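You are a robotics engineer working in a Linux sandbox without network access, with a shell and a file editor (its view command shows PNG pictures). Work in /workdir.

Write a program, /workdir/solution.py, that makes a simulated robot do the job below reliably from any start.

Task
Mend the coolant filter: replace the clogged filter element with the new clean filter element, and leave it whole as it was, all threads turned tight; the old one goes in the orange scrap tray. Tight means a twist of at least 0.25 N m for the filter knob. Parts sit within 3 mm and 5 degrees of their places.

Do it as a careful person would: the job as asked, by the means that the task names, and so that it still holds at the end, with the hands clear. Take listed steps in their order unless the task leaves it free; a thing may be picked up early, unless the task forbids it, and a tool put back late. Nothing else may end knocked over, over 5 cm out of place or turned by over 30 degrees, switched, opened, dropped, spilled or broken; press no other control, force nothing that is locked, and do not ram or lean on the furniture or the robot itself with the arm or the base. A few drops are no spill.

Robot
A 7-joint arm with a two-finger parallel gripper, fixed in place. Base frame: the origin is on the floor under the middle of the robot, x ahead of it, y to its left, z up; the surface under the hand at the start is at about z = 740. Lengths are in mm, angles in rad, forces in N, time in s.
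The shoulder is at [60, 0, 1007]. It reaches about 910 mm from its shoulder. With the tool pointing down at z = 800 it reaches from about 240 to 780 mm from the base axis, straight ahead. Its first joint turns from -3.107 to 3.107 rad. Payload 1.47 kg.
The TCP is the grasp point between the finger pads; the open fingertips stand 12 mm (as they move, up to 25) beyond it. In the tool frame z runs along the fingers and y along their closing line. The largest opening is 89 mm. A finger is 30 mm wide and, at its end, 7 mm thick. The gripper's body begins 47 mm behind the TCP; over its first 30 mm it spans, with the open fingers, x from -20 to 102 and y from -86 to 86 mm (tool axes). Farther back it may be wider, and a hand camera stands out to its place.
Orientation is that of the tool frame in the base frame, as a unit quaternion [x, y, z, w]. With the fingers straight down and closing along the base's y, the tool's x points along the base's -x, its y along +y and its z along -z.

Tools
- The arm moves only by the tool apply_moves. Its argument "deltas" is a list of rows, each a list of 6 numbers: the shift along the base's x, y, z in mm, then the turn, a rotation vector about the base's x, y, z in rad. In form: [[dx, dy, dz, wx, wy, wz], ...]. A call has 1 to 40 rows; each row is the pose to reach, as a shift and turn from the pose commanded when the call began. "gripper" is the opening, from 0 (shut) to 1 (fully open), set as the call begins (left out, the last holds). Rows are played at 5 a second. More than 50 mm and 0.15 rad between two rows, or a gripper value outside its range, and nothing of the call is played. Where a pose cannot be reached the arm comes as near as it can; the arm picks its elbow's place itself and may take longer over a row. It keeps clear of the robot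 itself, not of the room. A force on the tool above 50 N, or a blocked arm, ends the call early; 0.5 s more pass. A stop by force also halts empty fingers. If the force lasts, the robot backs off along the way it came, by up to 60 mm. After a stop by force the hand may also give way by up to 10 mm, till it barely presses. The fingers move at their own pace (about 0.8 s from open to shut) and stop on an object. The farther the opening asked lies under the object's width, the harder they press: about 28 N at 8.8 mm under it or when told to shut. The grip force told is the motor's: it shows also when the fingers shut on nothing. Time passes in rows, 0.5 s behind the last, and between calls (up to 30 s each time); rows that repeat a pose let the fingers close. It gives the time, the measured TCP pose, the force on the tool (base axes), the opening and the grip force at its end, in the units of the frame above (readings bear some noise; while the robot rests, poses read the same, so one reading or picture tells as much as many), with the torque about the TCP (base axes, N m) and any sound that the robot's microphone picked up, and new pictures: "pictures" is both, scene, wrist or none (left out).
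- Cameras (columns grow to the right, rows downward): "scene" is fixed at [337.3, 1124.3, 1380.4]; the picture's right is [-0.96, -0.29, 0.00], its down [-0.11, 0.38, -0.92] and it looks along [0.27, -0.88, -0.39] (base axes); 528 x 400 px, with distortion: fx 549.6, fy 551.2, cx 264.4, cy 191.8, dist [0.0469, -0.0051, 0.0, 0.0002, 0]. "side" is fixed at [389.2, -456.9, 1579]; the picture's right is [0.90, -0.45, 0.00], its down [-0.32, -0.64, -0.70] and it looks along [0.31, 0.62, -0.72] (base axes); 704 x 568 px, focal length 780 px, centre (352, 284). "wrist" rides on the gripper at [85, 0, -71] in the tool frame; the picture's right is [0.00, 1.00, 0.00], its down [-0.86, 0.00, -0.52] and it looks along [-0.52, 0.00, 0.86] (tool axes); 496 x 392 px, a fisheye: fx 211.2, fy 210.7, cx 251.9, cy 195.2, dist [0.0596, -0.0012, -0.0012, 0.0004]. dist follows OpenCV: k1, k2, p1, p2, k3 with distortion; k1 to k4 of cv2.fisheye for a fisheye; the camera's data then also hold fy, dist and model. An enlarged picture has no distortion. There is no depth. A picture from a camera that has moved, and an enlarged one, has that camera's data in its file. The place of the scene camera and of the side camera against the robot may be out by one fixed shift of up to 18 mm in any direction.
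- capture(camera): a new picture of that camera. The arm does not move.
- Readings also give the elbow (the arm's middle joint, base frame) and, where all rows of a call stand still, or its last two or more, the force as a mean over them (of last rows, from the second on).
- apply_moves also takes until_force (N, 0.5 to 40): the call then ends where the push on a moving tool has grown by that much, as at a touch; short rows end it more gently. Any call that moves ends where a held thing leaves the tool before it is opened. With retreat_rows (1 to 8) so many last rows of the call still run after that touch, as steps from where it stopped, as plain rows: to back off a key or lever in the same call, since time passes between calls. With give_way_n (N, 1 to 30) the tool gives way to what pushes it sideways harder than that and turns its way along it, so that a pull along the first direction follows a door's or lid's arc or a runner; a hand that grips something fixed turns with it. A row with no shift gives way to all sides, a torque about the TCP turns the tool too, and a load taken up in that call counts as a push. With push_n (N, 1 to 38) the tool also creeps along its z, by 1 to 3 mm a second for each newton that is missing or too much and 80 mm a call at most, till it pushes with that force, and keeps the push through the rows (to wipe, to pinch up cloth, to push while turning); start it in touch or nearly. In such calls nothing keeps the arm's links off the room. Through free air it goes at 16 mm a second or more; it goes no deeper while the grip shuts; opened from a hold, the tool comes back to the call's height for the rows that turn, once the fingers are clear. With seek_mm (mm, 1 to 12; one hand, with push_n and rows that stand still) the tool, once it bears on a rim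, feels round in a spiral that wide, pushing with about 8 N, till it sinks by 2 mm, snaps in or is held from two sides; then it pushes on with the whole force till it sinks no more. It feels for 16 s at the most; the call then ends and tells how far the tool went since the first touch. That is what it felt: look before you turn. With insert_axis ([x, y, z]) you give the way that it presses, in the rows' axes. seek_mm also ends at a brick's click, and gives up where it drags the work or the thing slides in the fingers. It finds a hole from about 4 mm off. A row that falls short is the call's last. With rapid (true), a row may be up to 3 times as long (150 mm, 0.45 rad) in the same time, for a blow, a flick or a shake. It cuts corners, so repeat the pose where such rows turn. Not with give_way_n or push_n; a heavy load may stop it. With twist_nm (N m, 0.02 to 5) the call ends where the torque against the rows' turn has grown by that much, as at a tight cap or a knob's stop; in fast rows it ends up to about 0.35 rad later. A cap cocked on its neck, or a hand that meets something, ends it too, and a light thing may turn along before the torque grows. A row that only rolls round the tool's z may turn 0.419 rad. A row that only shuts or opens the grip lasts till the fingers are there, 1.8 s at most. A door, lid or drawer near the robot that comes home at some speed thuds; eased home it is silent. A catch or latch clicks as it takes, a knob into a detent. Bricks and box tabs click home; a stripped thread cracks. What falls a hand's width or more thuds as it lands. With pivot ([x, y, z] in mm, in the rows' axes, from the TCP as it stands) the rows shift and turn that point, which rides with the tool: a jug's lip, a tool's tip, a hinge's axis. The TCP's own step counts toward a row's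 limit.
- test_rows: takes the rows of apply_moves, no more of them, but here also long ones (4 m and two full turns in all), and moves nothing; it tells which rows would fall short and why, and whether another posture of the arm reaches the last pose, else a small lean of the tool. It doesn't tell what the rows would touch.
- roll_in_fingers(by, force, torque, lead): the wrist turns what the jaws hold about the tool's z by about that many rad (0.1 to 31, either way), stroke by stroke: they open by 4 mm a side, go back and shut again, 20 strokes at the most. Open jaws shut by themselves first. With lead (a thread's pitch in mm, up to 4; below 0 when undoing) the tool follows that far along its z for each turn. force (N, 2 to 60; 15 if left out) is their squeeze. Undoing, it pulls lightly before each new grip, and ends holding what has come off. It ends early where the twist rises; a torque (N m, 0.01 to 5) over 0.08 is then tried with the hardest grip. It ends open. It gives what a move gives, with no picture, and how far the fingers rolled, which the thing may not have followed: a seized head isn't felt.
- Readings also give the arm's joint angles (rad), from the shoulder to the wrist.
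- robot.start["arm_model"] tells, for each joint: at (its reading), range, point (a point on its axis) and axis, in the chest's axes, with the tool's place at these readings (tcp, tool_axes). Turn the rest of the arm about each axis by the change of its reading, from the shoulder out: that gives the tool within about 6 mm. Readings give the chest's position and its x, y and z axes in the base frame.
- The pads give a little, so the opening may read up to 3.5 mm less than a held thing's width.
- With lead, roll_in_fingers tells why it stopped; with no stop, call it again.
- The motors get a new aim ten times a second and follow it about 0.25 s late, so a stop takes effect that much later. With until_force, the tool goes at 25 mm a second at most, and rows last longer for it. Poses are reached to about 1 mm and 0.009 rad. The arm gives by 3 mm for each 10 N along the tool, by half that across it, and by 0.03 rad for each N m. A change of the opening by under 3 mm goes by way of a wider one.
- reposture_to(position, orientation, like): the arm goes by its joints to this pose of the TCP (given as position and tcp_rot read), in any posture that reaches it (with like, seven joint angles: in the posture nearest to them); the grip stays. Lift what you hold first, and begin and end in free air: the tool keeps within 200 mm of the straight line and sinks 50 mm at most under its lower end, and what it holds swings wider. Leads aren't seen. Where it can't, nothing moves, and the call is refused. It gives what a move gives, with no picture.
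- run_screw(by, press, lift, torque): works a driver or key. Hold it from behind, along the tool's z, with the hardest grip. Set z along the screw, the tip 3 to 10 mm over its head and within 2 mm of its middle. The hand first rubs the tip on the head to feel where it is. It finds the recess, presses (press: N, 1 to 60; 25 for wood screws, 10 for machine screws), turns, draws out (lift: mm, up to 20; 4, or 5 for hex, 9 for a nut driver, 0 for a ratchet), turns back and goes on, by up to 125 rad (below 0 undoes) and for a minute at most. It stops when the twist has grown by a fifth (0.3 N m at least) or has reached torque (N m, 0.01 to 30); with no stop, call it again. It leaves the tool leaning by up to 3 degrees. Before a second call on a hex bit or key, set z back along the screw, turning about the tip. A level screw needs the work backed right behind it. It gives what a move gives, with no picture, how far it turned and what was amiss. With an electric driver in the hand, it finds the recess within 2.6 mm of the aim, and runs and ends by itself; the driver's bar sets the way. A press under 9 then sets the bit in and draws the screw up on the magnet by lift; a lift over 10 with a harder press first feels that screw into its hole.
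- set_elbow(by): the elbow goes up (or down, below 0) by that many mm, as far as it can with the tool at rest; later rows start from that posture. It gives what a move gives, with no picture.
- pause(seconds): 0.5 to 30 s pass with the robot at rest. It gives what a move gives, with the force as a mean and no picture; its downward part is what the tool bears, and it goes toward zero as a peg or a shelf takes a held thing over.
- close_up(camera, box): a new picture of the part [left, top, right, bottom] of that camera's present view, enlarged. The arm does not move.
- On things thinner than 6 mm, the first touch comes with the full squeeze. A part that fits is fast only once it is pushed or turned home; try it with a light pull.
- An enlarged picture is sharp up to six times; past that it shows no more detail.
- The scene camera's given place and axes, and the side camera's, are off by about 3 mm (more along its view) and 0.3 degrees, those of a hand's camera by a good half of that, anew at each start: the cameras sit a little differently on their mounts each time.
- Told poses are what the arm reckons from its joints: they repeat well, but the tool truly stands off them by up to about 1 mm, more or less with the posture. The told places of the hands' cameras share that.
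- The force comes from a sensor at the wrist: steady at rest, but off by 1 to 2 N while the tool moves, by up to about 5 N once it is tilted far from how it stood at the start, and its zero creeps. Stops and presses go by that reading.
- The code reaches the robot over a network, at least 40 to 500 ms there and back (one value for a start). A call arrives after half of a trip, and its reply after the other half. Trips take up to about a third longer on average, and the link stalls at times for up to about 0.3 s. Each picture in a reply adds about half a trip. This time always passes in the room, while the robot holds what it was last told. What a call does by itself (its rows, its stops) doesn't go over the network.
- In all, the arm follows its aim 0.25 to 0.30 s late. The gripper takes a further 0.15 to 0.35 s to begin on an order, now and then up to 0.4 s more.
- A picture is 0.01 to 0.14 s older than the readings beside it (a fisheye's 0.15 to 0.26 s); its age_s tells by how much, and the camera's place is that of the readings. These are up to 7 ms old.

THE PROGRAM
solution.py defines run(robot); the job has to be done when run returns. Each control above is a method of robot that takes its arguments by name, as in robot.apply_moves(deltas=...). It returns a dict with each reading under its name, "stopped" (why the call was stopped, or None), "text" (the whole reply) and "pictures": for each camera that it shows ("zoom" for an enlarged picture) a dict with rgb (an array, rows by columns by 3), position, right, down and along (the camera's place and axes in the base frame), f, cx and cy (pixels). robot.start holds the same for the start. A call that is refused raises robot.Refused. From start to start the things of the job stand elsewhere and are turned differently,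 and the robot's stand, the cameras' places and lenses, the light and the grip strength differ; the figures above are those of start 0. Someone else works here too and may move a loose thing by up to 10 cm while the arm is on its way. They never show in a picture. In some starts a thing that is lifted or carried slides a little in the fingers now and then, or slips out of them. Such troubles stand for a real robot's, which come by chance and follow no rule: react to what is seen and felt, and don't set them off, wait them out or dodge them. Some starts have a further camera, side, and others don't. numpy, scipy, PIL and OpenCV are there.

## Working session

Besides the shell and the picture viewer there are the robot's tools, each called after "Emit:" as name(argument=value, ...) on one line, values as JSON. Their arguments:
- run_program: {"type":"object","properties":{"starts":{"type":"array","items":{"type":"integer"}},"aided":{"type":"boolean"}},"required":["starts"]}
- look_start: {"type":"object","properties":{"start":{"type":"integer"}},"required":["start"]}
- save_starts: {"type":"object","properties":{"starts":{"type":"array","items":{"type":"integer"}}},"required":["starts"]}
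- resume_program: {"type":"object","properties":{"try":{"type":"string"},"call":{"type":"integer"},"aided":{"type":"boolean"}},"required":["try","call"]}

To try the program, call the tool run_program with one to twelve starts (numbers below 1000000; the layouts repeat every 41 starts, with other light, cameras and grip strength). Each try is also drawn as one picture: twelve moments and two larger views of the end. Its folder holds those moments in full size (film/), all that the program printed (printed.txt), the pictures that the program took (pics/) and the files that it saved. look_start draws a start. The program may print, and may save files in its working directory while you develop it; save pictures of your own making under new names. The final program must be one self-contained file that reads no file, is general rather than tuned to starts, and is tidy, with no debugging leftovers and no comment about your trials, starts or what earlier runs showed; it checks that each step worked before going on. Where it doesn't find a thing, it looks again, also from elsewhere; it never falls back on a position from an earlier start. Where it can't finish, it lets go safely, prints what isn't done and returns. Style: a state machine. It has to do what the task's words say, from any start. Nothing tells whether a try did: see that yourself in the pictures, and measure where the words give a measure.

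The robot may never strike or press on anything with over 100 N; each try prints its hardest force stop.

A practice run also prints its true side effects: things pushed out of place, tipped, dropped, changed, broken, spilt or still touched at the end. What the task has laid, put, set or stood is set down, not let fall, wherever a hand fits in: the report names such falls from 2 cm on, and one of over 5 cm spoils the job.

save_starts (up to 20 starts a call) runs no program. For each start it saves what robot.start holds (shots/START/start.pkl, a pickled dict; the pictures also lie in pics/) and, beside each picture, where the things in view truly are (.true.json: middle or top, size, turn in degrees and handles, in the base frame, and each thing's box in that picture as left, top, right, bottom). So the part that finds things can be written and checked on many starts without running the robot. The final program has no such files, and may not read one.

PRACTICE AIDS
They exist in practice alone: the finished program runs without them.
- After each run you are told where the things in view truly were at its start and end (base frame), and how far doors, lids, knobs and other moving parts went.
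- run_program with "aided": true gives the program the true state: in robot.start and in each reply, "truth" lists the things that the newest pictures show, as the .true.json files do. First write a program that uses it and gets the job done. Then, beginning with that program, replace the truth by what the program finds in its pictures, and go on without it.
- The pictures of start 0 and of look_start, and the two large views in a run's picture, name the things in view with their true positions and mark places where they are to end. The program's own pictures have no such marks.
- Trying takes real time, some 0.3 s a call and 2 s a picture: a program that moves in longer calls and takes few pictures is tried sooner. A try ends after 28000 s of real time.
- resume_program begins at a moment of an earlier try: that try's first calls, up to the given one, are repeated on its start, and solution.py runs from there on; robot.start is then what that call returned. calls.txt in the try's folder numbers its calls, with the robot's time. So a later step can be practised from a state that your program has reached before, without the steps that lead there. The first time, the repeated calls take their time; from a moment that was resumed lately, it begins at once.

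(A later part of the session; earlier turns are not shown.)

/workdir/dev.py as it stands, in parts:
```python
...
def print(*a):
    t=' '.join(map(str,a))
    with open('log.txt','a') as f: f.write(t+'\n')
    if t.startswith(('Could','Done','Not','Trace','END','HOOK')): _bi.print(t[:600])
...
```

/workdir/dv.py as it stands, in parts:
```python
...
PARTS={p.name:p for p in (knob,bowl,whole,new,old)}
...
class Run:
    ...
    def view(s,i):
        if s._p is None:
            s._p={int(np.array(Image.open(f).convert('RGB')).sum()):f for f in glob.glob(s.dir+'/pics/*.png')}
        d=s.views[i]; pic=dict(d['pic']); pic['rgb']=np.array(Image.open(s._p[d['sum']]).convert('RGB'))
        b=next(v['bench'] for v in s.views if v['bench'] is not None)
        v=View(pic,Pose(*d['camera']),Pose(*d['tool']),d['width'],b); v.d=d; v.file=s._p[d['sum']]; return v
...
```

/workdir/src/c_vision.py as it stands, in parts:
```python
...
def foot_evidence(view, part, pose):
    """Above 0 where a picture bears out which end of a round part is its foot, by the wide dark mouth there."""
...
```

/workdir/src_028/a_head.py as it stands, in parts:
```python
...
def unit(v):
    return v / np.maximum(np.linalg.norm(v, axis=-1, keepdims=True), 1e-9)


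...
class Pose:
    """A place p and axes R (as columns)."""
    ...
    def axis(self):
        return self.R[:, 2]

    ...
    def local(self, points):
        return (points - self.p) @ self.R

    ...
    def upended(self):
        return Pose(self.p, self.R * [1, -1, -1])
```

```bash
cd /workdir && cat src/c_vision.py
```

```text
# -------------------------------------------------------------------- vision

Fit = namedtuple("Fit", "pose support colour")


def finger_reach(width):
    """How far the fingertips stand beyond the TCP at this opening."""
    return np.interp(width, [0, 20, 37, 56, 70, 89], [25, 25, 24, 21.5, 18.5, 12])


class View:
    """A picture with its camera (axes: right, down, along) and the hand that shows in it."""

    def __init__(self, picture, camera, tool, width, bench_colour=None):
        self.rgb = np.asarray(picture["rgb"], np.float32)
        self.size = np.array(self.rgb.shape[1::-1])
        self.focal = np.array([picture["f"], picture.get("fy", picture["f"])])
        self.centre = np.array([picture["cx"], picture["cy"]]) - 0.5
        self.fisheye = picture["dist"] if picture.get("model") == "fisheye" else None
        self.camera, self.tool, self.width = camera, tool, width
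        self.bench_colour = bench_colour

    def project(self, points):
        local = self.camera.local(points)
        if self.fisheye is None:
            return local[..., :2] / np.maximum(local[..., 2:], 1.0) * self.focal + self.centre
        off_axis = np.arctan2(np.hypot(local[..., :1], local[..., 1:2]), local[..., 2:])
        bent = off_axis * np.polyval([*self.fisheye[::-1], 1.0], off_axis ** 2)
        return unit(local[..., :2]) * bent * self.focal + self.centre

    def scale_at(self, point):
        """Pixels to a millimetre."""
        return self.focal[0] / np.linalg.norm(point - self.camera.p)

    def shows(self, points):
        """Which points are in the picture and not behind the hand."""
        pixels = self.project(points)
        shown = ((pixels > 3) & (pixels < self.size - 4)).all(-1)
        shown &= unit(self.camera.local(points))[..., 2] > 0.45
        eye = self.tool.local(self.camera.p)
        ray = self.tool.local(points) - eye + 1e-9
        gap, tip = self.width / 2, finger_reach(self.width)
        boxes = [((-16, gap + 0.3, tip - 46), (16, gap + 9, tip + 1)),
                 ((-13, gap + 2, -60), (13, gap + 15, tip - 6)),
                 ((-18, gap + 1, -90), (18, 95, tip - 36)),
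                 ((-30, 0, -150), (27, 60, -45))]
        for (low, high), side in product(boxes, ([1, 1, 1], [1, -1, 1])):
            a, b = (np.multiply(low, side) - eye) / ray, (np.multiply(high, side) - eye) / ray
            enter, leave = np.minimum(a, b).max(-1), np.maximum(a, b).min(-1)
            shown &= ~((enter < leave) & (enter < 1) & (leave > 0))
        return shown

    def sample(self, image, pixels):
        index = np.clip(np.rint(pixels).astype(int), 0, self.size - 1)
        return image[index[..., 1], index[..., 0]]

    @cached_property
    def tones(self):
        """The picture, smoothed and with its dark parts spread out."""
        return np.log(cv2.GaussianBlur(self.rgb, (0, 0), 0.8) + 40.0)

    @cached_property
    def colours(self):
        """Warmth (red over blue) and lightness as logarithms; both are zero on the bench."""
        ratio = np.log((cv2.GaussianBlur(self.rgb, (0, 0), 1.0) + 4.0) / (self.bench_colour + 4.0))
        return ratio[..., 0] - ratio[..., 2], ratio.mean(-1)

    def edge_maps(self, slack):
        """For eight directions: how clearly an edge runs across it within slack pixels."""
        tones = cv2.GaussianBlur(self.tones, (0, 0), 0.8)
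        dx, dy = (cv2.Sobel(tones, cv2.CV_32F, *order, scale=1 / 8) for order in ((1, 0), (0, 1)))
        xx, yy, xy = (dx * dx).sum(-1), (dy * dy).sum(-1), (dx * dy).sum(-1)
        direction = 0.5 * np.arctan2(2 * xy, xx - yy)
        strength = np.sqrt(xx + yy)
        strength /= 0.012 + cv2.dilate(strength, np.ones((5, 5), np.uint8))
        window = cv2.getStructuringElement(cv2.MORPH_ELLIPSE, (2 * int(slack) + 1,) * 2)
        maps = [strength * np.cos(direction - k * np.pi / 8) ** 16 for k in range(8)]
        return np.array([cv2.GaussianBlur(cv2.dilate(m, window), (0, 0), 0.3 + slack / 2) for m in maps])

    def lines(self, shape, pose):
        """The shape's visible lines: own points, their pixels, and normals in the picture."""
        points, tangents = shape.lines(pose.local(self.camera.p))
        shown = self.shows(pose.apply(points))
        points, tangents = points[shown], tangents[shown]
        pixels = self.project(pose.apply(points))
        along = unit(self.project(pose.apply(points + 0.1 * tangents)) - pixels)
        return points, pixels, along[:, ::-1] * [1, -1]

    def match(self, shape, pose, reach):
        """Pair the shape's lines with edges up to reach pixels away.

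        Gives own points, the edges' pixels, the normals, and how clear each edge is (0 to 1).
        """
        points, pixels, normals = self.lines(shape, pose)
        if not len(points):
            return points, pixels, normals, np.zeros(0)
        across = np.arange(-int(2 * reach) - 3, int(2 * reach) + 4) / 2
        spots = (pixels[:, None, None] + across[:, None, None] * normals[:, None, None]
                 + np.arange(-2, 3)[:, None] * (normals[:, ::-1] * [1, -1])[:, None, None])
        strips = cv2.remap(self.tones, spots.reshape(len(points), -1, 2).astype(np.float32), None,
                           cv2.INTER_LINEAR, borderMode=cv2.BORDER_REPLICATE)
        strips = strips.reshape(*spots.shape[:3], 3).mean(2)
        slope = np.linalg.norm(strips[:, 2:] - strips[:, :-2], axis=-1)
        before, middle, after = slope[:, :-2], slope[:, 1:-1], slope[:, 2:]
        peak = np.where((middle >= before) & (middle > after), middle, 0.0)
        best = np.argmax(np.sqrt(peak) * np.exp(-0.5 * (across[2:-2] / reach) ** 2), 1)
        before, middle, after, peak = (a[np.arange(len(best)), best] for a in (before, middle, after, peak))
        fraction = np.clip((after - before) / (2 * (2 * middle - before - after) + 1e-9), -1, 1)
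        offset = across[2:-2][best] + fraction / 2
        return points, pixels + offset[:, None] * normals, normals, ramp(peak, 0.008, 0.035)


def refine(views, shape, guess, slack, axes=np.eye(3)):
    """Draw a pose onto the edges; slack is its freedom in shift and turn along the given axes."""
    change = np.zeros(6)
    pose = guess
    for reach in (6, 4, 3, 2, 2, 1.5):
        matrix = np.diag(1 / np.square(slack))
        pull = -matrix @ change
        for view in views:
            points, found, normals, clarity = view.match(shape, pose, reach)
            placed = pose.apply(points)
            pixels = view.project(placed)
            miss = ((found - pixels) * normals).sum(1)
            motions = [*axes.T, *(np.cross(axis, placed - pose.p) for axis in axes.T)]
            slopes = np.array([((view.project(placed + 1e-3 * m) - pixels) * normals).sum(1) / 1e-3
                               for m in motions])
            weight = 0.3 * clarity / (1 + (miss / (0.4 * reach)) ** 2)
            matrix = matrix + (slopes * weight) @ slopes.T
            pull = pull + slopes @ (weight * miss)
        change += np.linalg.solve(matrix, pull)
        pose = Pose(guess.p + axes @ change[:3], turn(axes @ change[3:]) @ guess.R)
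    return pose


def colour_probes(view, shape, pose):
    """Visible points on the shape and just beside its outline, with weights that compare them."""
    inside = pose.apply(shape.surface(pose.local(view.camera.p)))
    outward = circle(24, turn(swing(Z, unit(view.camera.p - pose.p))))
    vertices = pose.apply(shape.vertices[::2])
    outside = vertices[np.argmax(unit(vertices - view.camera.p) @ outward.T, 0)] + 3.5 * outward
    inside, outside = inside[view.shows(inside)], outside[view.shows(outside)]
    weights = [np.full(len(points), sign / max(len(points), 8)) for points, sign in ((inside, 1), (outside, -0.6))]
    return np.concatenate([inside, outside]), np.concatenate(weights)


def colour_score(view, shape, looks, pose):
    probes, weights = colour_probes(view, shape, pose)
    return looks(*(view.sample(channel, view.project(probes)) for channel in view.colours)) @ weights


def other_element(view, part, pose, margin=0.0):
    """Whether the part is one of the two elements, and it is the other one that shows at pose."""
    white, brown = (colour_score(view, part.shape, looks, pose) for looks in (looks_white, looks_brown))
    cleanness = white - brown - 0.27
    return part.shape is ELEMENT and (-cleanness if part.looks is looks_white else cleanness) > margin


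def assess(view, part, pose):
    """How well the edges and the colours of a picture bear out a pose."""
    every = view.project(pose.apply(part.shape.lines(pose.local(view.camera.p))[0]))

    def lengths(pixels):
        return 1 / np.exp(-np.square(cdist(pixels, every) / (1.3 * view.scale_at(pose.p)))).sum(1)

    _, pixels, _ = view.lines(part.shape, pose)
    _, found, _, clarity = view.match(part.shape, pose, 3)
    support = (clarity * ramp(np.linalg.norm(found - pixels, axis=1), 1.8, 0.8)) @ lengths(pixels)
    support /= max(lengths(pixels).sum(), 0.7 * lengths(every).sum())
    return Fit(pose, support, colour_score(view, part.shape, part.looks, pose))


def search(view, part, guesses, offsets, step, slack, axes=np.eye(3), keep=5):
    """Try each guess at each offset (step mm apart), refine the best few, and give the best fit."""
    edges = view.edge_maps(max(1.5, 0.55 * step * view.scale_at(guesses[0].p)))
    likeness = part.looks(*view.colours)
    ranked = []
    for guess in guesses:
        points, _, normals = view.lines(part.shape, guess)
        if len(points) < 25:
            continue
        chosen = np.linspace(0, len(points) - 1, 70).astype(int)
        direction = np.rint(heading_of(normals[chosen].T) * 8 / np.pi).astype(int) % 8
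        pixels = view.project(guess.apply(points[chosen]) + offsets[:, None])
        index = np.clip(np.rint(pixels).astype(int), 0, view.size - 1)
        probes, weights = colour_probes(view, part.shape, guess)
        score = edges[direction, index[..., 1], index[..., 0]].mean(1)
        score += 0.4 * view.sample(likeness, view.project(probes + offsets[:, None])) @ weights
        for _ in range(keep if len(guesses) < keep else 2):
            best = np.argmax(score)
            ranked.append((score[best], guess.shifted(offsets[best])))
            score[np.linalg.norm(offsets - offsets[best], axis=1) < 1.8 * step] = -1.0
    ranked.sort(key=lambda entry: -entry[0])
    fits = [assess(view, part, refine([view], part.shape, pose, slack, axes)) for _, pose in ranked[:keep]]
    return max(fits, key=merit, default=Fit(guesses[0], 0.0, 0.0))


def merit(fit):
    return fit.support + 0.4 * fit.colour


def convincing(fit):
    return fit.support > 0.55 and merit(fit) > 0.75


def certain(fit):
    return fit.support > 0.68 and convincing(fit)


def foot_evidence(view, part, pose):
    """Above 0 where a picture bears out which end of a round part is its foot, by the wide dark mouth there."""
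    if pose.local(view.camera.p)[2] > 0:
        return -foot_evidence(view, part, pose.upended())
    facing = unit(part.foot(pose) - view.camera.p) @ pose.axis
    refitted = search(view, part, [pose], grid([2, 2, 4], 2) @ pose.R.T, 2, [3, 3, 3, 0.03, 0.03, 0.1], keep=2).pose
    contrasts = []
    for guess in (pose, refitted):
        inner, outer = (view.sample(view.tones, view.project(part.foot(guess) + radius * circle(48, guess.R)))
                        for radius in part.mouth)
        contrasts.append(np.median((outer - inner).mean(1)))
    return ramp(facing * np.ptp(part.mouth), 0.7, 1.4) * np.clip(10 * (np.mean(contrasts) - 0.05), -0.5, 0.5)


def recognise(view, part, spot, head):
    """Fit a part that shows near spot, whether it stands, lies, hangs on the stud of the head, or leans."""
    eye, shape = view.camera.p, part.shape
    slack = [6, 6, 6, 0.1, 0.1, 0.3]

    def in_sight(floor, R):
        return Pose(eye + (spot - eye) * (floor + shape.depth(R) - eye[2]) / (spot[2] - eye[2]), R)

    guesses = [in_sight(part.seat, R) for R in shape.spins(6)]
    guesses += [in_sight(BENCH_Z, R) for R in shape.resting_attitudes()]
    fit = search(view, part, guesses, grid([30, 30, 0], 2.5), 2.5, slack, keep=8)
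    if not certain(fit) and head is not None and level_distance(spot, head.p) < 80:
        rise = (STUD_TIP_Z - part.seat) / 2
        guesses = [Pose(at_height(head.p, part.seat + rise), turn(lean)) @ Pose(Z * shape.height / 2, spin)
                   for lean in leans(0.6, 0.1) for spin in shape.spins(3)]
        fit = max(fit, search(view, part, guesses, grid([6, 6, rise + 4], 3), 3, slack, keep=8), key=merit)
    if not certain(fit):
        floors = BENCH_Z + 5, max(part.seat, SEAT_Z + 50)
        guesses = [in_sight(floor, R) for floor in floors for R in shape.leaning_attitudes()]
        offsets = grid([21, 21, 0], 3.5) @ turn(swing(Z, eye - spot)).T
        fit = max(fit, search(view, part, guesses, offsets, 3.5, [30, 30, 30, 0.3, 0.3, 0.3], keep=10), key=merit)
    return fit


def fit_near(view, part, pose):
    """Fit a part close to a pose; a fit that leans differently counts only if it is beyond doubt."""
    guesses = [pose @ Pose(0 * Z, spin) for spin in part.shape.spins()]
    fit = search(view, part, guesses, grid([10, 10, 6], 2), 2, [5, 5, 5, 0.05, 0.05, 0.3])
    if convincing(fit):
        return fit
    guesses = [pose @ Pose(0 * Z, turn(lean) @ spin) for lean in leans(0.35, 0.08) for spin in part.shape.spins(4)]
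    leaning = search(view, part, guesses, grid([12, 12, 12], 3), 3, [6, 6, 6, 0.1, 0.1, 0.3], keep=8)
    return leaning if certain(leaning) else fit


# ------------------------------------------------------------ the bench's map

CELL = 4.0
MAP_X, MAP_Y = np.meshgrid(np.arange(160.0, 1100.0, CELL), np.arange(-640.0, 760.0, CELL), indexing="ij")


def map_points(z):
    return np.stack([MAP_X, MAP_Y, np.full_like(MAP_X, z)], -1)


def map_value(layer, points):
    row = np.clip(np.rint((points[..., 0] - MAP_X[0, 0]) / CELL).astype(int), 0, layer.shape[0] - 1)
    column = np.clip(np.rint((points[..., 1] - MAP_Y[0, 0]) / CELL).astype(int), 0, layer.shape[1] - 1)
    return layer[row, column]


def from_above(view, z, load=None):
    """A picture laid on the level z: its colours, and which cells show past the hand and its load."""
    points = map_points(z)
    pixels = view.project(points)
    shown = view.shows(points)
    if load is not None:
        cover = np.zeros(view.rgb.shape[:2], np.uint8)
        cv2.fillConvexPoly(cover, cv2.convexHull(np.rint(view.project(load)).astype(np.int32)), 1)
        shown &= view.sample(cv2.dilate(cover, np.ones((9, 9), np.uint8)), pixels) == 0
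    return [view.sample(channel, pixels) for channel in view.colours], shown


def beyond_bench(view):
    """Cells that belong to something large which is not the bench: the leaflet, walls, the floor."""
    colours, shown = from_above(view, BENCH_Z)
    bench = ndimage.binary_opening(looks_like_bench(*colours) & shown, iterations=3)
    side = int(180 / CELL)
    other = np.pad(~bench, side, constant_values=True)
    return ndimage.maximum_filter(ndimage.minimum_filter(other, side), side)[side:-side, side:-side]


def likely_spots(view, part, bench, count=6):
    """Where to look closely, the likeliest first: at blobs of the part's colour and size, the stud and the tray."""
    z = BENCH_Z + part.shape.height / 2
    points, eye = map_points(z), view.camera.p
    colours, shown = from_above(view, z)
    likeness, oddness = part.looks(*colours), ndimage.grey_closing(looks_odd(*colours), 5)
    unlikely = map_value(beyond_bench(view), eye + (points - eye) * (BENCH_Z - eye[2]) / (z - eye[2]))
    weight = shown * np.where(unlikely | (level_distance(points, 0 * Z) > 930), 0.3, 1.0)
    if bench.head is not None:
        cells = (weight == 1) & (likeness + oddness > 0.2)
        sight_lines = points[cells] + np.arange(-40, 150, 6)[:, None, None] * unit(eye - points[cells])
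        weight[cells] = np.where(bench.clearance(sight_lines).min(0) < 3, 0.35, 1.0)
    size = part.shape.radius / CELL

    def standing_out(layer, surround):
        inner, outer = (ndimage.gaussian_filter(layer * weight, spread * size) for spread in (0.6, 2))
        return np.maximum(inner - surround * outer, 0)

    blobs = standing_out(likeness, 0.7) + standing_out(oddness, 1.8)
    peaks = (blobs == ndimage.maximum_filter(blobs, int(3 * size))) & (blobs > 0.06)
    spots = list(points[peaks][np.argsort(-blobs[peaks])[:count]])
    haunts = [part.resting(thing.p, floor).p
              for thing, floor in ((bench.head, part.seat), (bench.tray, TRAY_FLOOR_Z)) if thing is not None]
    return spots[:1] + haunts + spots[1:]


def fit_tray(view, load, least=0.4):
    """The pose of the tray's floor, or None if less than the least share of the tray shows."""
    layers = [from_above(view, z, load) for z in (TRAY_FLOOR_Z, TRAY_RIM_Z)]
    floor, rim = (np.where(ndimage.binary_fill_holes(looks_orange(*colours) > 0.5), 1, -1) * shown
                  for colours, shown in layers)
    evidence = np.where(floor * rim == 0, floor + rim, np.minimum(floor, rim))
    stencil = grid([100, 100, 0], CELL)
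    side = round(np.sqrt(len(stencil)))
    best, tray = 0.0, None
    for yaw in np.radians(range(0, 180, 5)):
        inside = (np.abs((stencil @ turn(yaw * Z))[:, :2]) < TRAY_SIZE / 2).all(1).reshape(side, side)
        score, seen = (cv2.filter2D(np.float32(layer), -1, np.float32(inside / inside.sum()))
                       for layer in (evidence, evidence != 0))
        score[score < np.maximum(least, 0.4 * seen)] = 0.0
        if score.max() > best:
            cell = np.unravel_index(score.argmax(), score.shape)
            best, tray = score.max(), Pose([MAP_X[cell], MAP_Y[cell], TRAY_FLOOR_Z], turn(yaw * Z))
    return tray


def port_heading(view, stud):
    """The heading of the line through the two red port caps of the filter's head."""
    points = map_points(BENCH_Z + 20)
    points = points[level_distance(points, stud) < 80]
    red, green, _ = view.sample(view.rgb, view.project(points)).T
    return np.angle(np.exp(2j * heading_of((points - stud).T))[red > 1.9 * green + 10].sum()) / 2


class Bench:
    """What stands where."""

    def __init__(self, parts):
        self.parts = parts
        self.head = None        # on the bench under the stud, with x along the ports
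        self.tray = None
        self.margin = None      # map of the distance to the leaflet and to the bench's edges
        self.wall_y = None      # of the wall along the bench's right edge
        self.taken = []         # places where setting a part down has not worked

    def outline(self, view):
        beyond = beyond_bench(view)
        self.margin = CELL * (ndimage.distance_transform_edt(~beyond) - ndimage.distance_transform_edt(beyond))
        self.wall_y = MAP_Y[~beyond].min()

    def clearance(self, points, part=None):
        """The distance from points to the nearest thing but the part.

        For a part on the floor of the tray or of the bench, the other side of the tray's wall counts as solid.
        """
        local = self.head.local(points)
        leaflet = map_value(self.margin, points) + 0.45 * local[..., 2]
        distances = [box_distance(local, [76, 50, 9]), box_distance(local, [46, 41, 42]),
                     box_distance(local, [70, 11, 32]), cylinder_distance(local, 7, STUD_TIP_Z - BENCH_Z),
                     np.where(points[..., 0] > self.head.p[0] + 60, leaflet, np.inf), points[..., 1] - self.wall_y]
        if self.tray is not None:
            wall = self.outside_tray(points)
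            if part is not None and part.pose is not None and part.lowest(part.pose) < TRAY_FLOOR_Z + 8:
                wall = np.maximum(wall * np.sign(self.outside_tray(part.pose.p)), 0)
            distances.append(box_distance(np.stack([wall, local[..., 2]], -1), [3, TRAY_RIM_Z - BENCH_Z]))
        distances += [other.distance(points) for other in self.parts if other is not part and other.pose is not None]
        return np.min(distances, 0)

    def outside_tray(self, points):
        return box_distance(self.tray.local(points)[..., :2], TRAY_SIZE / 2 - 2)

    def free_places(self, part, near, count=12):
        """Roomy places on the bare bench, those close to near first."""
        points = map_points(BENCH_Z + 20)[::5, ::5].reshape(-1, 3)
        radius = level_distance(points, 0 * Z)
        points = points[(radius > 440) & (radius < 710) & (map_value(self.margin, points) > 90)]
        room = self.clearance(points, part)
        if self.tray is not None:
            room = np.minimum(room, self.outside_tray(points))
        for place in self.taken:
            room = np.minimum(room, level_distance(points, place) - 20)
        cost = level_distance(points, near) + 8 * np.maximum(85 - room, 0)
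        return points[np.argsort(cost)[:count]]

    def neighbours(self, part):
        """The other loose parts that were last seen close to a part."""
        return [other for other in self.parts if other is not part and other.pose is not None
                and not self.on_stud(other) and level_distance(other.pose.p, part.pose.p) < 100]

    def can_bear(self, part, pose):
        """Whether the bench, the tray or the filter is there to bear a part at pose."""
        on_filter = self.head is None or level_distance(pose.p, self.head.p) < 70
        return map_value(self.margin, pose.p) > 0 and (on_filter or part.lowest(pose) < TRAY_RIM_Z + 15)

    def on_stud(self, part, within=8.0, lean=0.25):
        return (part.pose is not None and level_distance(part.pose.p, self.head.p) < within
                and angle_between(part.pose.axis, Z) < lean)

    def seated(self, part):
        return self.on_stud(part, 2.8, np.radians(4)) and -4 < part.foot(part.pose)[2] - part.seat < 2.5

    def in_tray(self, part):
        return (part.pose is not None and part.lowest(part.pose) < TRAY_FLOOR_Z + 5
                and self.outside_tray(part.pose.p) < -13)
```

```bash
cd /workdir && cat src/b_shape.py src/d_arm.py
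```

```text
# -------------------------------------------------------------------- shapes

class Shape:
    """A round or five-lobed solid about its z axis, with the origin at half height.

    Each row of the profile, from the foot up, gives: height, radius, depth of
    the lobes, and whether a line shows there.  A cover is a second shape that
    stands on its top and hides some of it.
    """
    SIDES = 60
    LOBES = 5

    def __init__(self, profile, cover=None):
        self.profile, self.cover = np.array(profile, float), cover
        self.height = self.profile[-1, 0]
        self.profile[:, 0] -= self.height / 2
        self.radius = (self.profile[:, 1] + self.profile[:, 2]).max()
        self.lobed = bool(self.profile[:, 2].any())
        rings = [self.profile[0]]
        for low, high in zip(self.profile, self.profile[1:]):
            pieces = int((high[0] - low[0]) / 2.5) + 1
            rings += [(low + (high - low) * k / pieces) * [1, 1, 1, 0] for k in range(1, pieces)]
            rings.append(high)
        self._build_mesh(np.array(rings))
        self.girth = np.ptp(self.vertices[:, 1])

    def _build_mesh(self, rings):
        angles = np.arange(self.SIDES) * 2 * np.pi / self.SIDES
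        r = rings[:, 1:2] + rings[:, 2:3] * np.cos(self.LOBES * angles)
        here = np.stack([r * np.cos(angles), r * np.sin(angles), rings[:, :1] + 0 * r], -1)
        beside = np.roll(here, -1, 1)
        normals = unit(np.cross(beside[1:] - here[:-1], here[1:] - beside[:-1]))

        def joined(around, upward):
            return np.concatenate([around.reshape(-1, 3), upward.reshape(-1, 3)])

        self.vertices = here.reshape(-1, 3)
        self.faces = ((here[:-1] + beside[1:]) / 2).reshape(-1, 3)
        self.normals = normals.reshape(-1, 3)
        self.edge_points = joined((here + beside)[1:-1] / 2, (here[1:] + here[:-1]) / 2)
        self.edge_tangents = unit(joined((beside - here)[1:-1], here[1:] - here[:-1]))
        self.edge_sides = joined(normals[:-1], normals), joined(normals[1:], np.roll(normals, 1, 1))
        self.edge_drawn = np.zeros(len(self.edge_points), bool)
        drawn = np.repeat(rings[1:-1, 3] > 0, self.SIDES)
        self.edge_drawn[:len(drawn)] = drawn

    def contains(self, points, skin=0.15):
        z = points[..., 2]
        radius, lobe = (np.interp(z, self.profile[:, 0], self.profile[:, k]) for k in (1, 2))
        radius = radius + lobe * np.cos(self.LOBES * np.arctan2(points[..., 1], points[..., 0]))
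        return (np.abs(z) < self.height / 2 - skin) & (level_distance(points, 0 * Z) < radius - skin)

    def hides(self, points, eye):
        rays = points + np.arange(1.0, 36.0, 1.5)[:, None, None] * unit(eye - points)
        hidden = self.contains(rays)
        if self.cover is not None:
            hidden |= self.cover.contains(rays - Z * (self.height + self.cover.height) / 2, skin=-2.0)
        return hidden.any(0)

    def lines(self, eye):
        """Points and tangents of the outline and of the creases that show from eye."""
        to_eye = eye - self.edge_points
        left, right = (np.einsum("ij,ij->i", side, to_eye) > 0 for side in self.edge_sides)
        shown = np.flatnonzero((left != right) | (left & self.edge_drawn))
        shown = shown[~self.hides(self.edge_points[shown], eye)]
        return self.edge_points[shown], self.edge_tangents[shown]

    def surface(self, eye, count=60):
        """Some points of the side that faces eye."""
        facing = np.maximum(np.einsum("ij,ij->i", self.normals, unit(eye - self.faces)) - 0.25, 0)
        share = np.cumsum(facing)
        points = self.faces[np.searchsorted(share, (np.arange(count) + 0.5) / count * share[-1])]
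        return points if self.cover is None else points[~self.hides(points, eye)]

    def depth(self, R):
        """How far the solid reaches below its middle when it is turned by R."""
        return -(self.vertices @ R[2]).min()

    def spins(self, count=8):
        """The turns about its own axis that look different."""
        count = count if self.lobed else 1
        return [turn(Z * 2 * np.pi / self.LOBES * k / count) for k in range(count)]

    def resting_attitudes(self):
        """The ways to stand or lie on a level floor whose outlines differ."""
        standing = [turn(tilt * Y) @ spin for tilt in (0, np.pi)[:1 + self.lobed] for spin in self.spins(6)]
        lying = [min((turn(tilt * Y) @ spin for tilt in np.radians(range(55, 95))), key=self.depth)
                 for spin in self.spins(2)]
        lying += [turn(np.pi / 2 * Y) @ self.spins(2)[-1]] * self.lobed
        headings = np.radians(range(0, 360, 15) if self.lobed else range(0, 180, 8))
        return standing + [turn(heading * Z) @ R for heading in headings for R in lying]

    def leaning_attitudes(self):
        tilts = np.radians(range(20, 180, 20) if self.lobed else range(10, 90, 14))
        return [turn(heading * Z) @ turn(tilt * Y) @ spin for tilt in tilts for spin in self.spins(2)
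                for heading in np.arange(0, 2 * np.pi, (tilts[1] - tilts[0]) / np.sin(tilt))]


BOWL_PROFILE = [(0, 25.6, 0, 0), (0, 25.7, 0, 1), (0, 28, 0, 1), (76, 28, 0, 1), (82, 28, 0, 1),
                (82, 4.7, 0, 1), (82, 4.6, 0, 0)]
BOWL = Shape(BOWL_PROFILE)
ELEMENT = Shape([(0, 9.3, 0, 0), (0, 9.4, 0, 1), (0, 21.8, 0, 1), (6, 22, 0, 1), (6.1, 21.3, 0, 0),
                 (63.9, 21.3, 0, 0), (64, 22, 0, 1), (70, 21.8, 0, 1), (70, 7.8, 0, 1), (70, 7.7, 0, 0)])
KNOB = Shape([(0, 4, 0, 0), (0, 10.1, 0, 1), (2.6, 10, 0, 1), (15.3, 10, 0, 0), (15.3, 15, 1.65, 0),
              (19, 17.45, 1.9, 0), (27, 17.45, 1.9, 0), (30, 15.2, 1.65, 1), (30, 1, 0, 0)])
BOWL_UNDER_KNOB = Shape(BOWL_PROFILE, cover=KNOB)


def looks_blue(warmth, lightness):
    return ramp(warmth, -0.7, -1.0)


def looks_black(warmth, lightness):
    glaring = ramp(warmth, -0.25, -0.4) * ramp(lightness, 0.0, -0.3)
    return np.maximum(ramp(lightness, -0.7, -1.1), glaring) * ramp(warmth, -0.85, -0.65)


def looks_white(warmth, lightness):
    return ramp(warmth, -0.08, -0.22) * ramp(warmth, -0.75, -0.6) * ramp(lightness, -1.3, -0.9)


def looks_brown(warmth, lightness):
    return ramp(lightness, -0.1, -1.0) * ramp(warmth, -0.45, -0.3) * ramp(warmth, 0.9, 0.6)


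def looks_orange(warmth, lightness):
    return ramp(warmth + 0.25 * lightness, 0.13, 0.28) * ramp(lightness, -1.9, -1.6)


def looks_odd(warmth, lightness):
    return ramp(np.abs(warmth) + 0.4 * np.abs(lightness), 0.2, 0.35)


def looks_like_bench(warmth, lightness):
    return (np.abs(warmth) < 0.25) & (lightness > -0.8)


class Part:
    """A loose part, and where it was last seen (None while that isn't known)."""

    def __init__(self, name, shape, looks, seat=SEAT_Z, grip_depth=10.0, mouth=None):
        self.name, self.shape, self.looks = name, shape, looks
        self.seat = seat                # height of its foot in the whole filter
        self.grip_depth = grip_depth    # how far under its top the TCP goes
        self.mouth = mouth              # radii inside and outside the rim of the hole that marks its foot
        self.pose = None
        self.foot_belief = 0.0          # evidence that pose has the ends the right way round
        self.failed_grasps = []         # tool poses that came to nothing since it was last held
        self.false_leads = []           # places where it seemed to be since then, and was not

    def give_up_on(self, grasp):
        """Forget where the part is, and remember that this grasp came to nothing."""
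        self.failed_grasps.append(grasp)
        self.pose = None

    def not_there(self):
        self.false_leads.append(self.pose.p)
        self.pose = None

    def fallen(self):
        return self.pose is not None and abs(self.pose.axis[2]) < np.cos(0.2)

    def opening(self):
        """How wide the fingers open for it: less where it may have rolled up against something."""
        return 2 * self.shape.radius + (10 if self.fallen() or self.failed_grasps else 22)

    def distance(self, points):
        return cylinder_distance(self.pose.local(points), self.shape.radius, self.shape.height / 2)

    def foot(self, pose):
        return pose.p - pose.axis * self.shape.height / 2

    def lowest(self, pose):
        return pose.p[2] - self.shape.depth(pose.R)

    def resting(self, place, floor, R=np.eye(3)):
        return Pose(at_height(place, floor + self.shape.depth(R)), R)


# ------------------------------------------------------------ arm and camera

FULL_OPENING = 89.0
FOLDED, STRETCHED = 0.42, 0.99      # the extensions between which the arm works well


def tool_axes(yaw, tilt=0.0):
    """Tool axes with a level closing line; tilt swings the fingers toward yaw, and the camera up."""
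    return pointing_down(yaw) @ turn(tilt * Y)


def hand_balls(width):
    """Balls (x, y, z, radius in the tool frame) that cover the hand and its camera."""
    gap, tip = width / 2, finger_reach(width)
    half = [(x, gap + 4, tip - 4, 4.5) for x in (-11, 0, 11)]
    half += [(x, gap + 7, tip - back, 7.5) for x in (-8, 8) for back in (14, 28, 42)]
    half += [(0, gap + 16, tip - 58, 16), (0, gap + 28, -72, 16), (0, 25, -72, 27), (0, 15, -110, 36)]
    middle = [(0, 0, -72, 27), (0, 0, -160, 52), (0, 0, -225, 55), (-47, 0, -100, 26),
              (60, 0, -100, 14), (91, 0, -80, 21)]
    return np.concatenate([half, np.multiply(half, [1, -1, 1, 1]), middle])


class Arm:
    """Moves the tool to poses in the base frame, and keeps track of the commanded one."""

    def __init__(self, robot):
        self.robot = robot
        model = robot.start["arm_model"]
        shoulder, elbow, wrist = np.array(model["point"])[[0, 3, 4]]
        self.shoulder = shoulder + robot.start["chest position"]
        self.stretch = np.linalg.norm(elbow - shoulder) + np.linalg.norm(wrist - elbow)
        self.wrist_in_tool = np.array(model["tool_axes"]) @ (wrist - model["tcp"])
        self.joint_limits = np.transpose(model["range"])
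        self.take_over(robot.start)

    @property
    def width(self):
        return self.reading["width"]

    @property
    def measured(self):
        return Pose(self.reading["position"], Rotation.from_quat(self.reading["tcp_rot"]).as_matrix())

    def take_over(self, reading):
        """Go on from a reading after the robot has moved by itself."""
        self.reading = reading
        self.pose = self.measured
        self.rests = 1

    def azimuth(self, point):
        return heading_of(point - self.shoulder)

    def wrist(self, pose):
        inward = turn(swing(-Z, pose.axis)) @ unit(at_height(self.shoulder - pose.p, 0))
        return pose.p + self.wrist_in_tool[2] * pose.axis + np.hypot(*self.wrist_in_tool[:2]) * inward

    def extension(self, pose):
        """How far the arm has to stretch for a pose, from 0 (folded) to 1 (straight)."""
        return np.linalg.norm(self.wrist(pose) - self.shoulder) / self.stretch

    def within_reach(self, pose):
        """The pose, drawn in on its level if it would stretch the arm too far."""
        excess = max(self.extension(pose) - STRETCHED, 0.0) * self.stretch
        return pose.shifted(excess * unit(at_height(self.shoulder - pose.p, 0)))

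    def lean_and_roll(self, pose, near=0.0):
        """A pose's lean from straight down, and about where it puts the last joint."""
        lean = swing(-Z, pose.axis)
        roll = self.azimuth(pose.p) - heading_of(turn(-lean) @ pose.R[:, 0])
        return lean, near + wrap(roll - near)

    def path(self, target, speed):
        """Rows along a straight line, eased at both ends, that keep the last joint within its range."""
        lean0, roll0 = self.lean_and_roll(self.pose, self.reading["joint angles"][6])
        lean1, roll1 = self.lean_and_roll(target)
        yaw0, yaw1 = self.azimuth(self.pose.p) - roll0, self.azimuth(target.p) - roll1
        shift = target.p - self.pose.p
        rows = max(np.linalg.norm(shift) / (speed / 5), np.hypot(yaw1 - yaw0, np.linalg.norm(lean1 - lean0)) / 0.125)
        steps = [0.35, 0.65, *[1.0] * int(rows - 1), 0.65, 0.35] if rows > 1 else [1.0]
        return [Pose(self.pose.p + s * shift,
                     turn(lean0 + s * (lean1 - lean0)) @ pointing_down(yaw0 + s * (yaw1 - yaw0)))
                for s in np.cumsum(steps) / np.sum(steps)]

    def play(self, poses, **options):
        """Play poses as rows, in as many calls as they need; False if they were cut short."""
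        while poses:
            turns = [turn_vector(pose.R @ self.pose.R.T) for pose in poses[:40]]
            count = next((k for k, w in enumerate(turns) if np.linalg.norm(w) > 2.9), len(turns))
            played, poses = poses[:count], poses[count:]
            rows = [np.r_[pose.p - self.pose.p, w].tolist() for pose, w in zip(played, turns)]
            self.reading = self.robot.apply_moves(deltas=rows, **options)
            if self.reading["stopped"] and "until_force" in options:
                way = unit(played[-1].p - self.pose.p)
                nearest = min(played, key=lambda pose: np.linalg.norm(pose.p - self.measured.p))
                self.pose = nearest.shifted(way * (way @ (self.measured.p - nearest.p)))
            elif self.reading["stopped"] or "push_n" in options:
                self.take_over(self.reading)
            else:
                self.pose = played[-1]
            if self.reading["stopped"]:
                return False
        return True

    def move(self, target, speed=200.0, width=None):
        """Move through free air."""
        options = {} if width is None else {"gripper": min(width / FULL_OPENING, 1.0)}
        if not self.play(self.path(target, speed) + [target], **options):
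            raise Setback(f"a move was stopped: {self.reading['stopped']}")
        shift, twist = self.measured.p - target.p, turn_vector(self.measured.R @ target.R.T)
        if np.linalg.norm(shift) > 5 or np.linalg.norm(twist) > 0.06:
            self.take_over(self.reading)
            raise Setback("the arm fell short of a pose")
        self.rests += 1
        trust = max(1 / self.rests, 0.15)
        self.pose = Pose(target.p + trust * shift, turn(trust * twist) @ target.R)

    def feel(self, target, speed, force):
        """Move until the tool meets something; True if it did."""
        return not self.play(self.path(target, speed) + [target], until_force=force)

    def at_joint_limit(self):
        return np.abs(self.joint_limits - self.reading["joint angles"]).min() < 0.1

    def wound_up(self):
        """Whether the shoulder or the forearm has turned out of the arm's plane, which costs reach and accuracy."""
        joints = self.reading["joint angles"]
        return abs(joints[0] - self.azimuth(self.wrist(self.pose))) > 0.7 or abs(joints[4]) > 1.4

    def unwind(self, pose):
        """Go to a pose that points down in free air, and there turn the arm into its plane if there is a way."""
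        self.play(self.path(pose, 130.0))
        self.take_over(self.reading)
        like = [float(self.azimuth(pose.p)), 0.2, 0.0, 1.7, 0.0, 1.3, float(self.lean_and_roll(pose)[1])]
        with suppress(self.robot.Refused):
            self.take_over(self.robot.reposture_to(position=pose.p.tolist(), like=like,
                                                   orientation=Rotation.from_matrix(pose.R).as_quat().tolist()))

    def grip(self, width):
        self.play([self.pose] * 2, gripper=float(np.clip(width / FULL_OPENING, 0, 1)))

    def roll(self, by, torque):
        """Turn a threaded part stroke by stroke; gives the reason why it stopped."""
        self.take_over(self.robot.roll_in_fingers(by=by, force=20, torque=torque,
                                                  lead=float(np.sign(by)) * THREAD_PITCH))
        return self.reading["stopped"] or ""


class HandCamera:
    """Takes pictures, and places them with the camera's true seat on the hand."""

    def __init__(self, robot, arm):
        self.robot, self.arm = robot, arm
        self.lens = robot.start["pictures"]["wrist"]
        tool = Pose(robot.start["position"], np.transpose(robot.start["arm_model"]["tool_axes"]))
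        self.mount = tool.inverse() @ self.told_pose(self.lens)
        self.mount_error = np.zeros(3)
        self.bench_colour = None

    @staticmethod
    def told_pose(picture):
        return Pose(picture["position"], np.transpose([picture["right"], picture["down"], picture["along"]]))

    def view(self, picture, tool=None):
        if tool is None:
            told = self.told_pose(picture) @ self.mount.inverse()
            aim = self.arm.pose
            tool = Pose((told.p + aim.p) / 2, turn(turn_vector(told.R @ aim.R.T) / 2) @ aim.R)
        return View(picture, tool @ self.mount.shifted(self.mount_error), tool, self.arm.width, self.bench_colour)

    def wide(self):
        view = self.view(self.robot.capture(camera="wrist")["pictures"]["wrist"])
        if self.bench_colour is None:
            below = at_height(view.camera.p, BENCH_Z) + grid([120, 350, 0], 10)
            self.bench_colour = np.median(view.sample(view.rgb, view.project(below[view.shows(below)])), 0)
            view.bench_colour = self.bench_colour
        return view

    def close_up(self, point, radius):
        """An enlarged picture of a ball round point."""
        whole = self.view(self.lens, self.arm.pose)
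        half = np.clip(radius * whole.scale_at(point), 36, 110)
        middle = np.clip(whole.project(point), half, whole.size - half)
        box = np.rint(np.r_[middle - half, middle + half]).astype(int).tolist()
        return self.view(self.robot.close_up(camera="wrist", box=box)["pictures"]["zoom"])

    def looking_down_from(self, eye):
        """The tool pose that puts the camera at eye, looking straight down."""
        R = tool_axes(self.arm.azimuth(eye), angle_between(self.mount.axis, Z))
        return Pose(eye - R @ self.mount.p, R)
```

```bash
cd /workdir && cat dv.py dev.py ed.py; ls runs | sed 's/_start.*//' | sort | uniq -c | tr '\n' ' '; grep -l foot_evidence t*.py; nproc; df -h . | tail -1
```

```text
import json,glob,numpy as np,cv2
from PIL import Image
src=''.join(open(f).read() for f in sorted(glob.glob('/workdir/src/[a-c]_*.py')))
exec(src)
def campose(d): return Pose(d['position'],Rotation.from_matrix(np.array([d['right'],d['down'],d['along']]).T).as_matrix())
MOUNT=Pose([85.2,0.2,-70.1],Rotation.from_matrix(np.array([[0,1,0],[-0.8553,0,-0.5181],[-0.5181,0,0.8553]]).T).as_matrix())
def load(png,width=89,corr=None):
    d=json.load(open(png[:-4]+'.json')); d['rgb']=np.array(Image.open(png).convert('RGB'))
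    c=campose(d); tool=c@MOUNT.inverse()
    return View(d,c if corr is None else c@corr,tool,width,np.array([165,135,100.]))
def draw(view,items,S=2):
    im=cv2.resize((255*(view.rgb/255)**0.7).astype(np.uint8),None,fx=S,fy=S,interpolation=cv2.INTER_CUBIC)
    for shape,pose in items:
        _,px,_=view.lines(shape,pose)
        for u in px: cv2.circle(im,tuple(np.rint(((u+0.5)*S-0.5)*16).astype(int)),22,(0,255,0),-1,cv2.LINE_AA,4)
    return im
def sheet(ims,out,cols):
    h=max(i.shape[0] for i in ims);w=max(i.shape[1] for i in ims)
    M=np.zeros((h*((len(ims)+cols-1)//cols),w*cols,3),np.uint8)
    for k,i in enumerate(ims): M[k//cols*h:k//cols*h+i.shape[0],k%cols*w:k%cols*w+i.shape[1]]=i
    Image.fromarray(M).save(out)
knob=Part('knob',KNOB,looks_black,858,-3); bowl=Part('bowl',BOWL,looks_blue,mouth=(21,26.2)); whole=Part('filter',BOWL_UNDER_KNOB,looks_blue); new=Part('clean element',ELEMENT,looks_white,mouth=(8.7,11)); old=Part('clogged element',ELEMENT,looks_brown)
PARTS={p.name:p for p in (knob,bowl,whole,new,old)}
np.set_printoptions(precision=2,suppress=True,linewidth=200)
def crop(view,items,size=500):
    im=draw(view,items,3); px=np.concatenate([view.project(p.apply(s.vertices)) for s,p in items])*3
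    c=(px.min(0)+px.max(0))/2; h=int((px.max(0)-px.min(0)).max()*1.15)
    return cv2.resize(cv2.getRectSubPix(im,(h,h),tuple(c)),(size,size),interpolation=cv2.INTER_AREA)


import pickle,os
class Run:
    def __init__(s,n):
        s.dir=sorted(glob.glob('/workdir/runs/'+(n if isinstance(n,str) else '%03d_*'%n)))[0]; s.views,s.fits=pickle.load(open(s.dir+'/log.pkl','rb')); s._p=None
    def view(s,i):
        if s._p is None:
            s._p={int(np.array(Image.open(f).convert('RGB')).sum()):f for f in glob.glob(s.dir+'/pics/*.png')}
        d=s.views[i]; pic=dict(d['pic']); pic['rgb']=np.array(Image.open(s._p[d['sum']]).convert('RGB'))
        b=next(v['bench'] for v in s.views if v['bench'] is not None)
        v=View(pic,Pose(*d['camera']),Pose(*d['tool']),d['width'],b); v.d=d; v.file=s._p[d['sum']]; return v
    def at(s,call): return s.view(next(i for i,d in enumerate(s.views) if d['call']==call))


# ===== development log (not part of the final program)
import pickle as _pk, time as _tm, traceback as _tb
np.set_printoptions(precision=2, suppress=True, linewidth=220)
_NAMES={'filter':'filter bowl','knob':'filter knob','bowl':'filter bowl','clogged element':'clogged filter element','clean element':'clean filter element'}
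import builtins as _bi
def print(*a):
    t=' '.join(map(str,a))
    with open('log.txt','a') as f: f.write(t+'\n')
    if t.startswith(('Could','Done','Not','Trace','END','HOOK')): _bi.print(t[:600])
class _Spy:
    def __init__(s,r): s.r=r; s.start=r.start; s.Refused=r.Refused; s.n=0; s.truth={}; s.t=0
    def __getattr__(s,name):
        def f(**k):
            r=getattr(s.r,name)(**k); s.n+=1
            for t in r.get('truth',[]): s.truth[t['name']]=t
            if 'position' in r:
                s.t=r['time']
                o={a:(round(b,2) if isinstance(b,float) else b) for a,b in k.items() if a!='deltas'}
                known=('time','position','tcp_rot','force','mean force','moment','width','grasp_force','joint angles','elbow','joints allow','chest')
                extra=[l for l in r['text'].split('\n') if not l.startswith(known)]
                extra=[e.replace("the force on the tool changed by as much as was asked; the commanded pose now lies on the row's line, as far along as the tool got",'TOUCH') for e in extra]
                print(f"   [{s.n}] t={r['time']} {name if name!='apply_moves' else len(k['deltas'])} {o or ''} p={r['position']} F={r['force']} M={r['moment']} w={r['width']} g={r['grasp_force']} q={np.round(r['joint angles'],1).tolist()} el={np.round(r['elbow']).tolist()} q7={r['joint angles'][6]}",*extra)
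            return r
        return f
_LOG=[]
def _install(spy):
    g=globals(); s0=search; t0=fit_tray
    def s1(view,part,guesses,offsets,*a,**k):
        c=_tm.process_time(); fit=s0(view,part,guesses,offsets,*a,**k); t=spy.truth.get(_NAMES[part.name])
        gp=view.tool.inverse()@fit.pose
        print(f"  FIT [{spy.n}] {part.name} n={len(guesses)} p={fit.pose.p} ax={fit.pose.axis} tilt={np.degrees(angle_between(fit.pose.axis,Z)):.1f} sup={fit.support:.2f} col={fit.colour:.2f} intool={gp.p} lean={np.degrees(lean_of(gp)):.1f}",
              f"err={fit.pose.p-t['centre']} ttilt={t['tilt']}" if t else '', f"{_tm.process_time()-c:.1f}s")
        _LOG.append(dict(call=spy.n,part=part.name,p=fit.pose.p,R=fit.pose.R,sup=fit.support,col=fit.colour,truth=t,view=view._id,guess=(guesses[0].p,guesses[0].R)))
        return fit
    def t1(view,load=None,**k):
        p=t0(view,load,**k); t=spy.truth.get('orange scrap tray')
        print('  TRAY',p and (p.p,round(np.degrees(heading_of(p.R[:,0])))),t and (t['top'],t['yaw'])); return p
    g['search']=s1; g['fit_tray']=t1
    v0=HandCamera.view
    def v1(self,picture,tool=None):
        v=v0(self,picture,tool)
        if tool is None:
            v._id=len(_VIEWS); P=lambda x:(x.p,x.R)
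            _VIEWS.append(dict(call=spy.n,pic={k:b for k,b in picture.items() if k!='rgb'},camera=P(v.camera),tool=P(v.tool),aim=P(self.arm.pose),measured=P(self.arm.measured),mount=P(self.mount),merr=self.mount_error.copy(),width=v.width,bench=self.bench_colour,truth=dict(spy.truth),sum=int(np.asarray(picture['rgb']).sum())))
        return v
    HandCamera.view=v1
    for st in State:
        if st is State.DONE: continue
        def mk(f,st):
            def w(self):
                print(f'== {st.name} t={spy.t} call={spy.n}')
                try: r=f(self)
                except Setback: raise
                except Exception: print(_tb.format_exc()); raise
                if st is State.MEASURE: print('  HEAD',self.bench.head.p,np.degrees(heading_of(self.bench.head.R[:,0])),'mount',self.camera.mount_error)
                return r
            return w
        setattr(Job,st.name.lower(),mk(getattr(Job,st.name.lower()),st))
_VIEWS=[]
def _hook(job,spy): pass
def run(robot):
    spy=_Spy(robot); _install(spy)
    try:
        job=Job(spy); _hook(job,spy); job.run()
    except Exception: print(_tb.format_exc())
    finally: _pk.dump((_VIEWS,_LOG),open('log.pkl','wb'))
    print('END',job.step.name,{k.name:v for k,v in job.setbacks.items()})
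import os; os.chdir('/workdir')
A,B,C,D,E,F=('src/'+n+'.py' for n in ('a_head','b_shape','c_vision','d_arm','e_hand','f_job'))
def sub(path, old, new):
    s=open(path).read()
    assert s.count(old)==1, (path, s.count(old), old)
    open(path,'w').write(s.replace(old,new))
def between(path, a, b, new):
    s=open(path).read(); assert s.count(a)==1,(a,s.count(a)); i=s.index(a); j=s.index(b,i+1) if b else len(s)
    open(path,'w').write(s[:i]+new+s[j:])
      1 002       1 003       1 004       1 005       1 006       1 007       1 008       3 009       1 010      12 011      12 012      12 013      12 014       3 015       2 016      12 017       1 018      12 019      12 020      12 021       8 022      12 023      12 024      12 025      12 026      12 027      12 028      12 029 t19.py
t21.py
2
/dev/vda        252G  8.8G   73G  11% /
```

```bash
cd /workdir && cat t21.py; python3 - <<'E'
from dv import *
r=Run('028_*'); print(r.fits[10]['truth'])
E
```

```text
from dv import *
import sys
from multiprocessing import Pool
def one(d):
    try: r=Run(d[5:])
    except Exception: return []
    out=[]; last=None
    for f in r.fits:
        if f['part'] not in('bowl','clean element') or f['sup']<0.55 or f['sup']+.4*f['col']<.75 or not f['truth']: continue
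        x=r.views[f['view']]; t=f['truth']
        if np.linalg.norm(f['p']-t['centre'])>10 or np.linalg.norm(f['p']-x['camera'][0])>260 or t['tilt']>20 or last==f['view']: continue
        last=f['view']; P=Pose(f['p'],f['R'])
        out.append((round(foot_evidence(r.view(f['view']),PARTS[f['part']],P)*np.sign(P.axis[2]),2),f['part'],d[5:],f['call']))
    return out
o=sorted(sum(Pool(2).map(one,sorted(sum((glob.glob('runs/%s*'%p) for p in sys.argv[1:]),[])),1),[]))
print(len(o),np.percentile([e[0] for e in o],[0,5,25,50,95])); print(*o[:8],sep='\n'); print([e for e in o if e[0]>0.02][:12])
{'name': 'filter knob', 'centre': [731.0, 131.0, 903.0], 'size': [37.0, 36.0, 30.0], 'yaw': 150.0, 'tilt': 1, 'foot_top_z': [887.0, 918.0]}
```

```bash
cd /workdir && cat > t30.py <<'E'
from dv import *
import sys
from multiprocessing import Pool
def one(d):
    try: r=Run(d[5:])
    except Exception: return []
    out=[]
    for name in ('bowl','clean element'):
        fs={}
        for f in r.fits:
            t=f['truth']
            if f['part']!=name or f['sup']<0.55 or f['sup']+.4*f['col']<.75 or not t or np.linalg.norm(f['p']-t['centre'])>12: continue
            fs[f['view']]=f
        fs=list(fs.values())
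        true=[None]*len(fs)
        for i in range(len(fs)-1,-1,-1):
            f=fs[i]; a=f['R'][:,2]; t=f['truth']['tilt']
            if abs(t-90)>25 and abs(a[2])>0.3: true[i]=a*np.sign(a[2])*np.sign(90-t); continue
            if i+1==len(fs) or true[i+1] is None: continue
            g=fs[i+1]; T,U=Pose(*r.views[f['view']]['tool']),Pose(*r.views[g['view']]['tool'])
            if np.linalg.norm(T.local(f['p'])-U.local(g['p']))<8: b=T.R@U.R.T@true[i+1]
            elif np.linalg.norm(f['p']-g['p'])<40: b=true[i+1]
            else: continue
            if abs(a@b)>0.85: true[i]=a*np.sign(a@b)
        for f,a in zip(fs,true):
            if a is None or abs(f['truth']['tilt']-90)>25 or f['p'][2]>800: continue
            v=r.view(f['view']); P=Pose(f['p'],f['R'])
            if P.axis@a<0: P=P.upended()
            out.append(dict(run=d[5:],call=f['call'],view=f['view'],part=name,p=P.p,R=P.R,dist=np.linalg.norm(P.p-v.camera.p),facing=unit(P.p-v.camera.p)@P.axis,ev=foot_evidence(v,PARTS[name],P)))
    return out
o=sum(Pool(2).map(one,sorted(sum((glob.glob('runs/%s*'%p) for p in sys.argv[1:]),[])),1),[])
pickle.dump(o,open('v/lying.pkl','wb'))
for name in ('bowl','clean element'):
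  for far in (True,False):
    e=np.array([x['ev'] for x in o if x['part']==name and (x['dist']>260)==far])
    print(name,'far' if far else 'near',len(e),'wrong',(e<-0.08).sum(),'none',(abs(e)<=0.08).sum(),'right',(e>0.08).sum())
E
time python3 t30.py 022 023 024 025 026 027 028
```

```text
bowl far 44 wrong 1 none 19 right 24
bowl near 111 wrong 1 none 43 right 67
clean element far 14 wrong 0 none 12 right 2
clean element near 51 wrong 1 none 39 right 11
real	1m56.305s
user	1m54.176s
sys	0m6.670s
```

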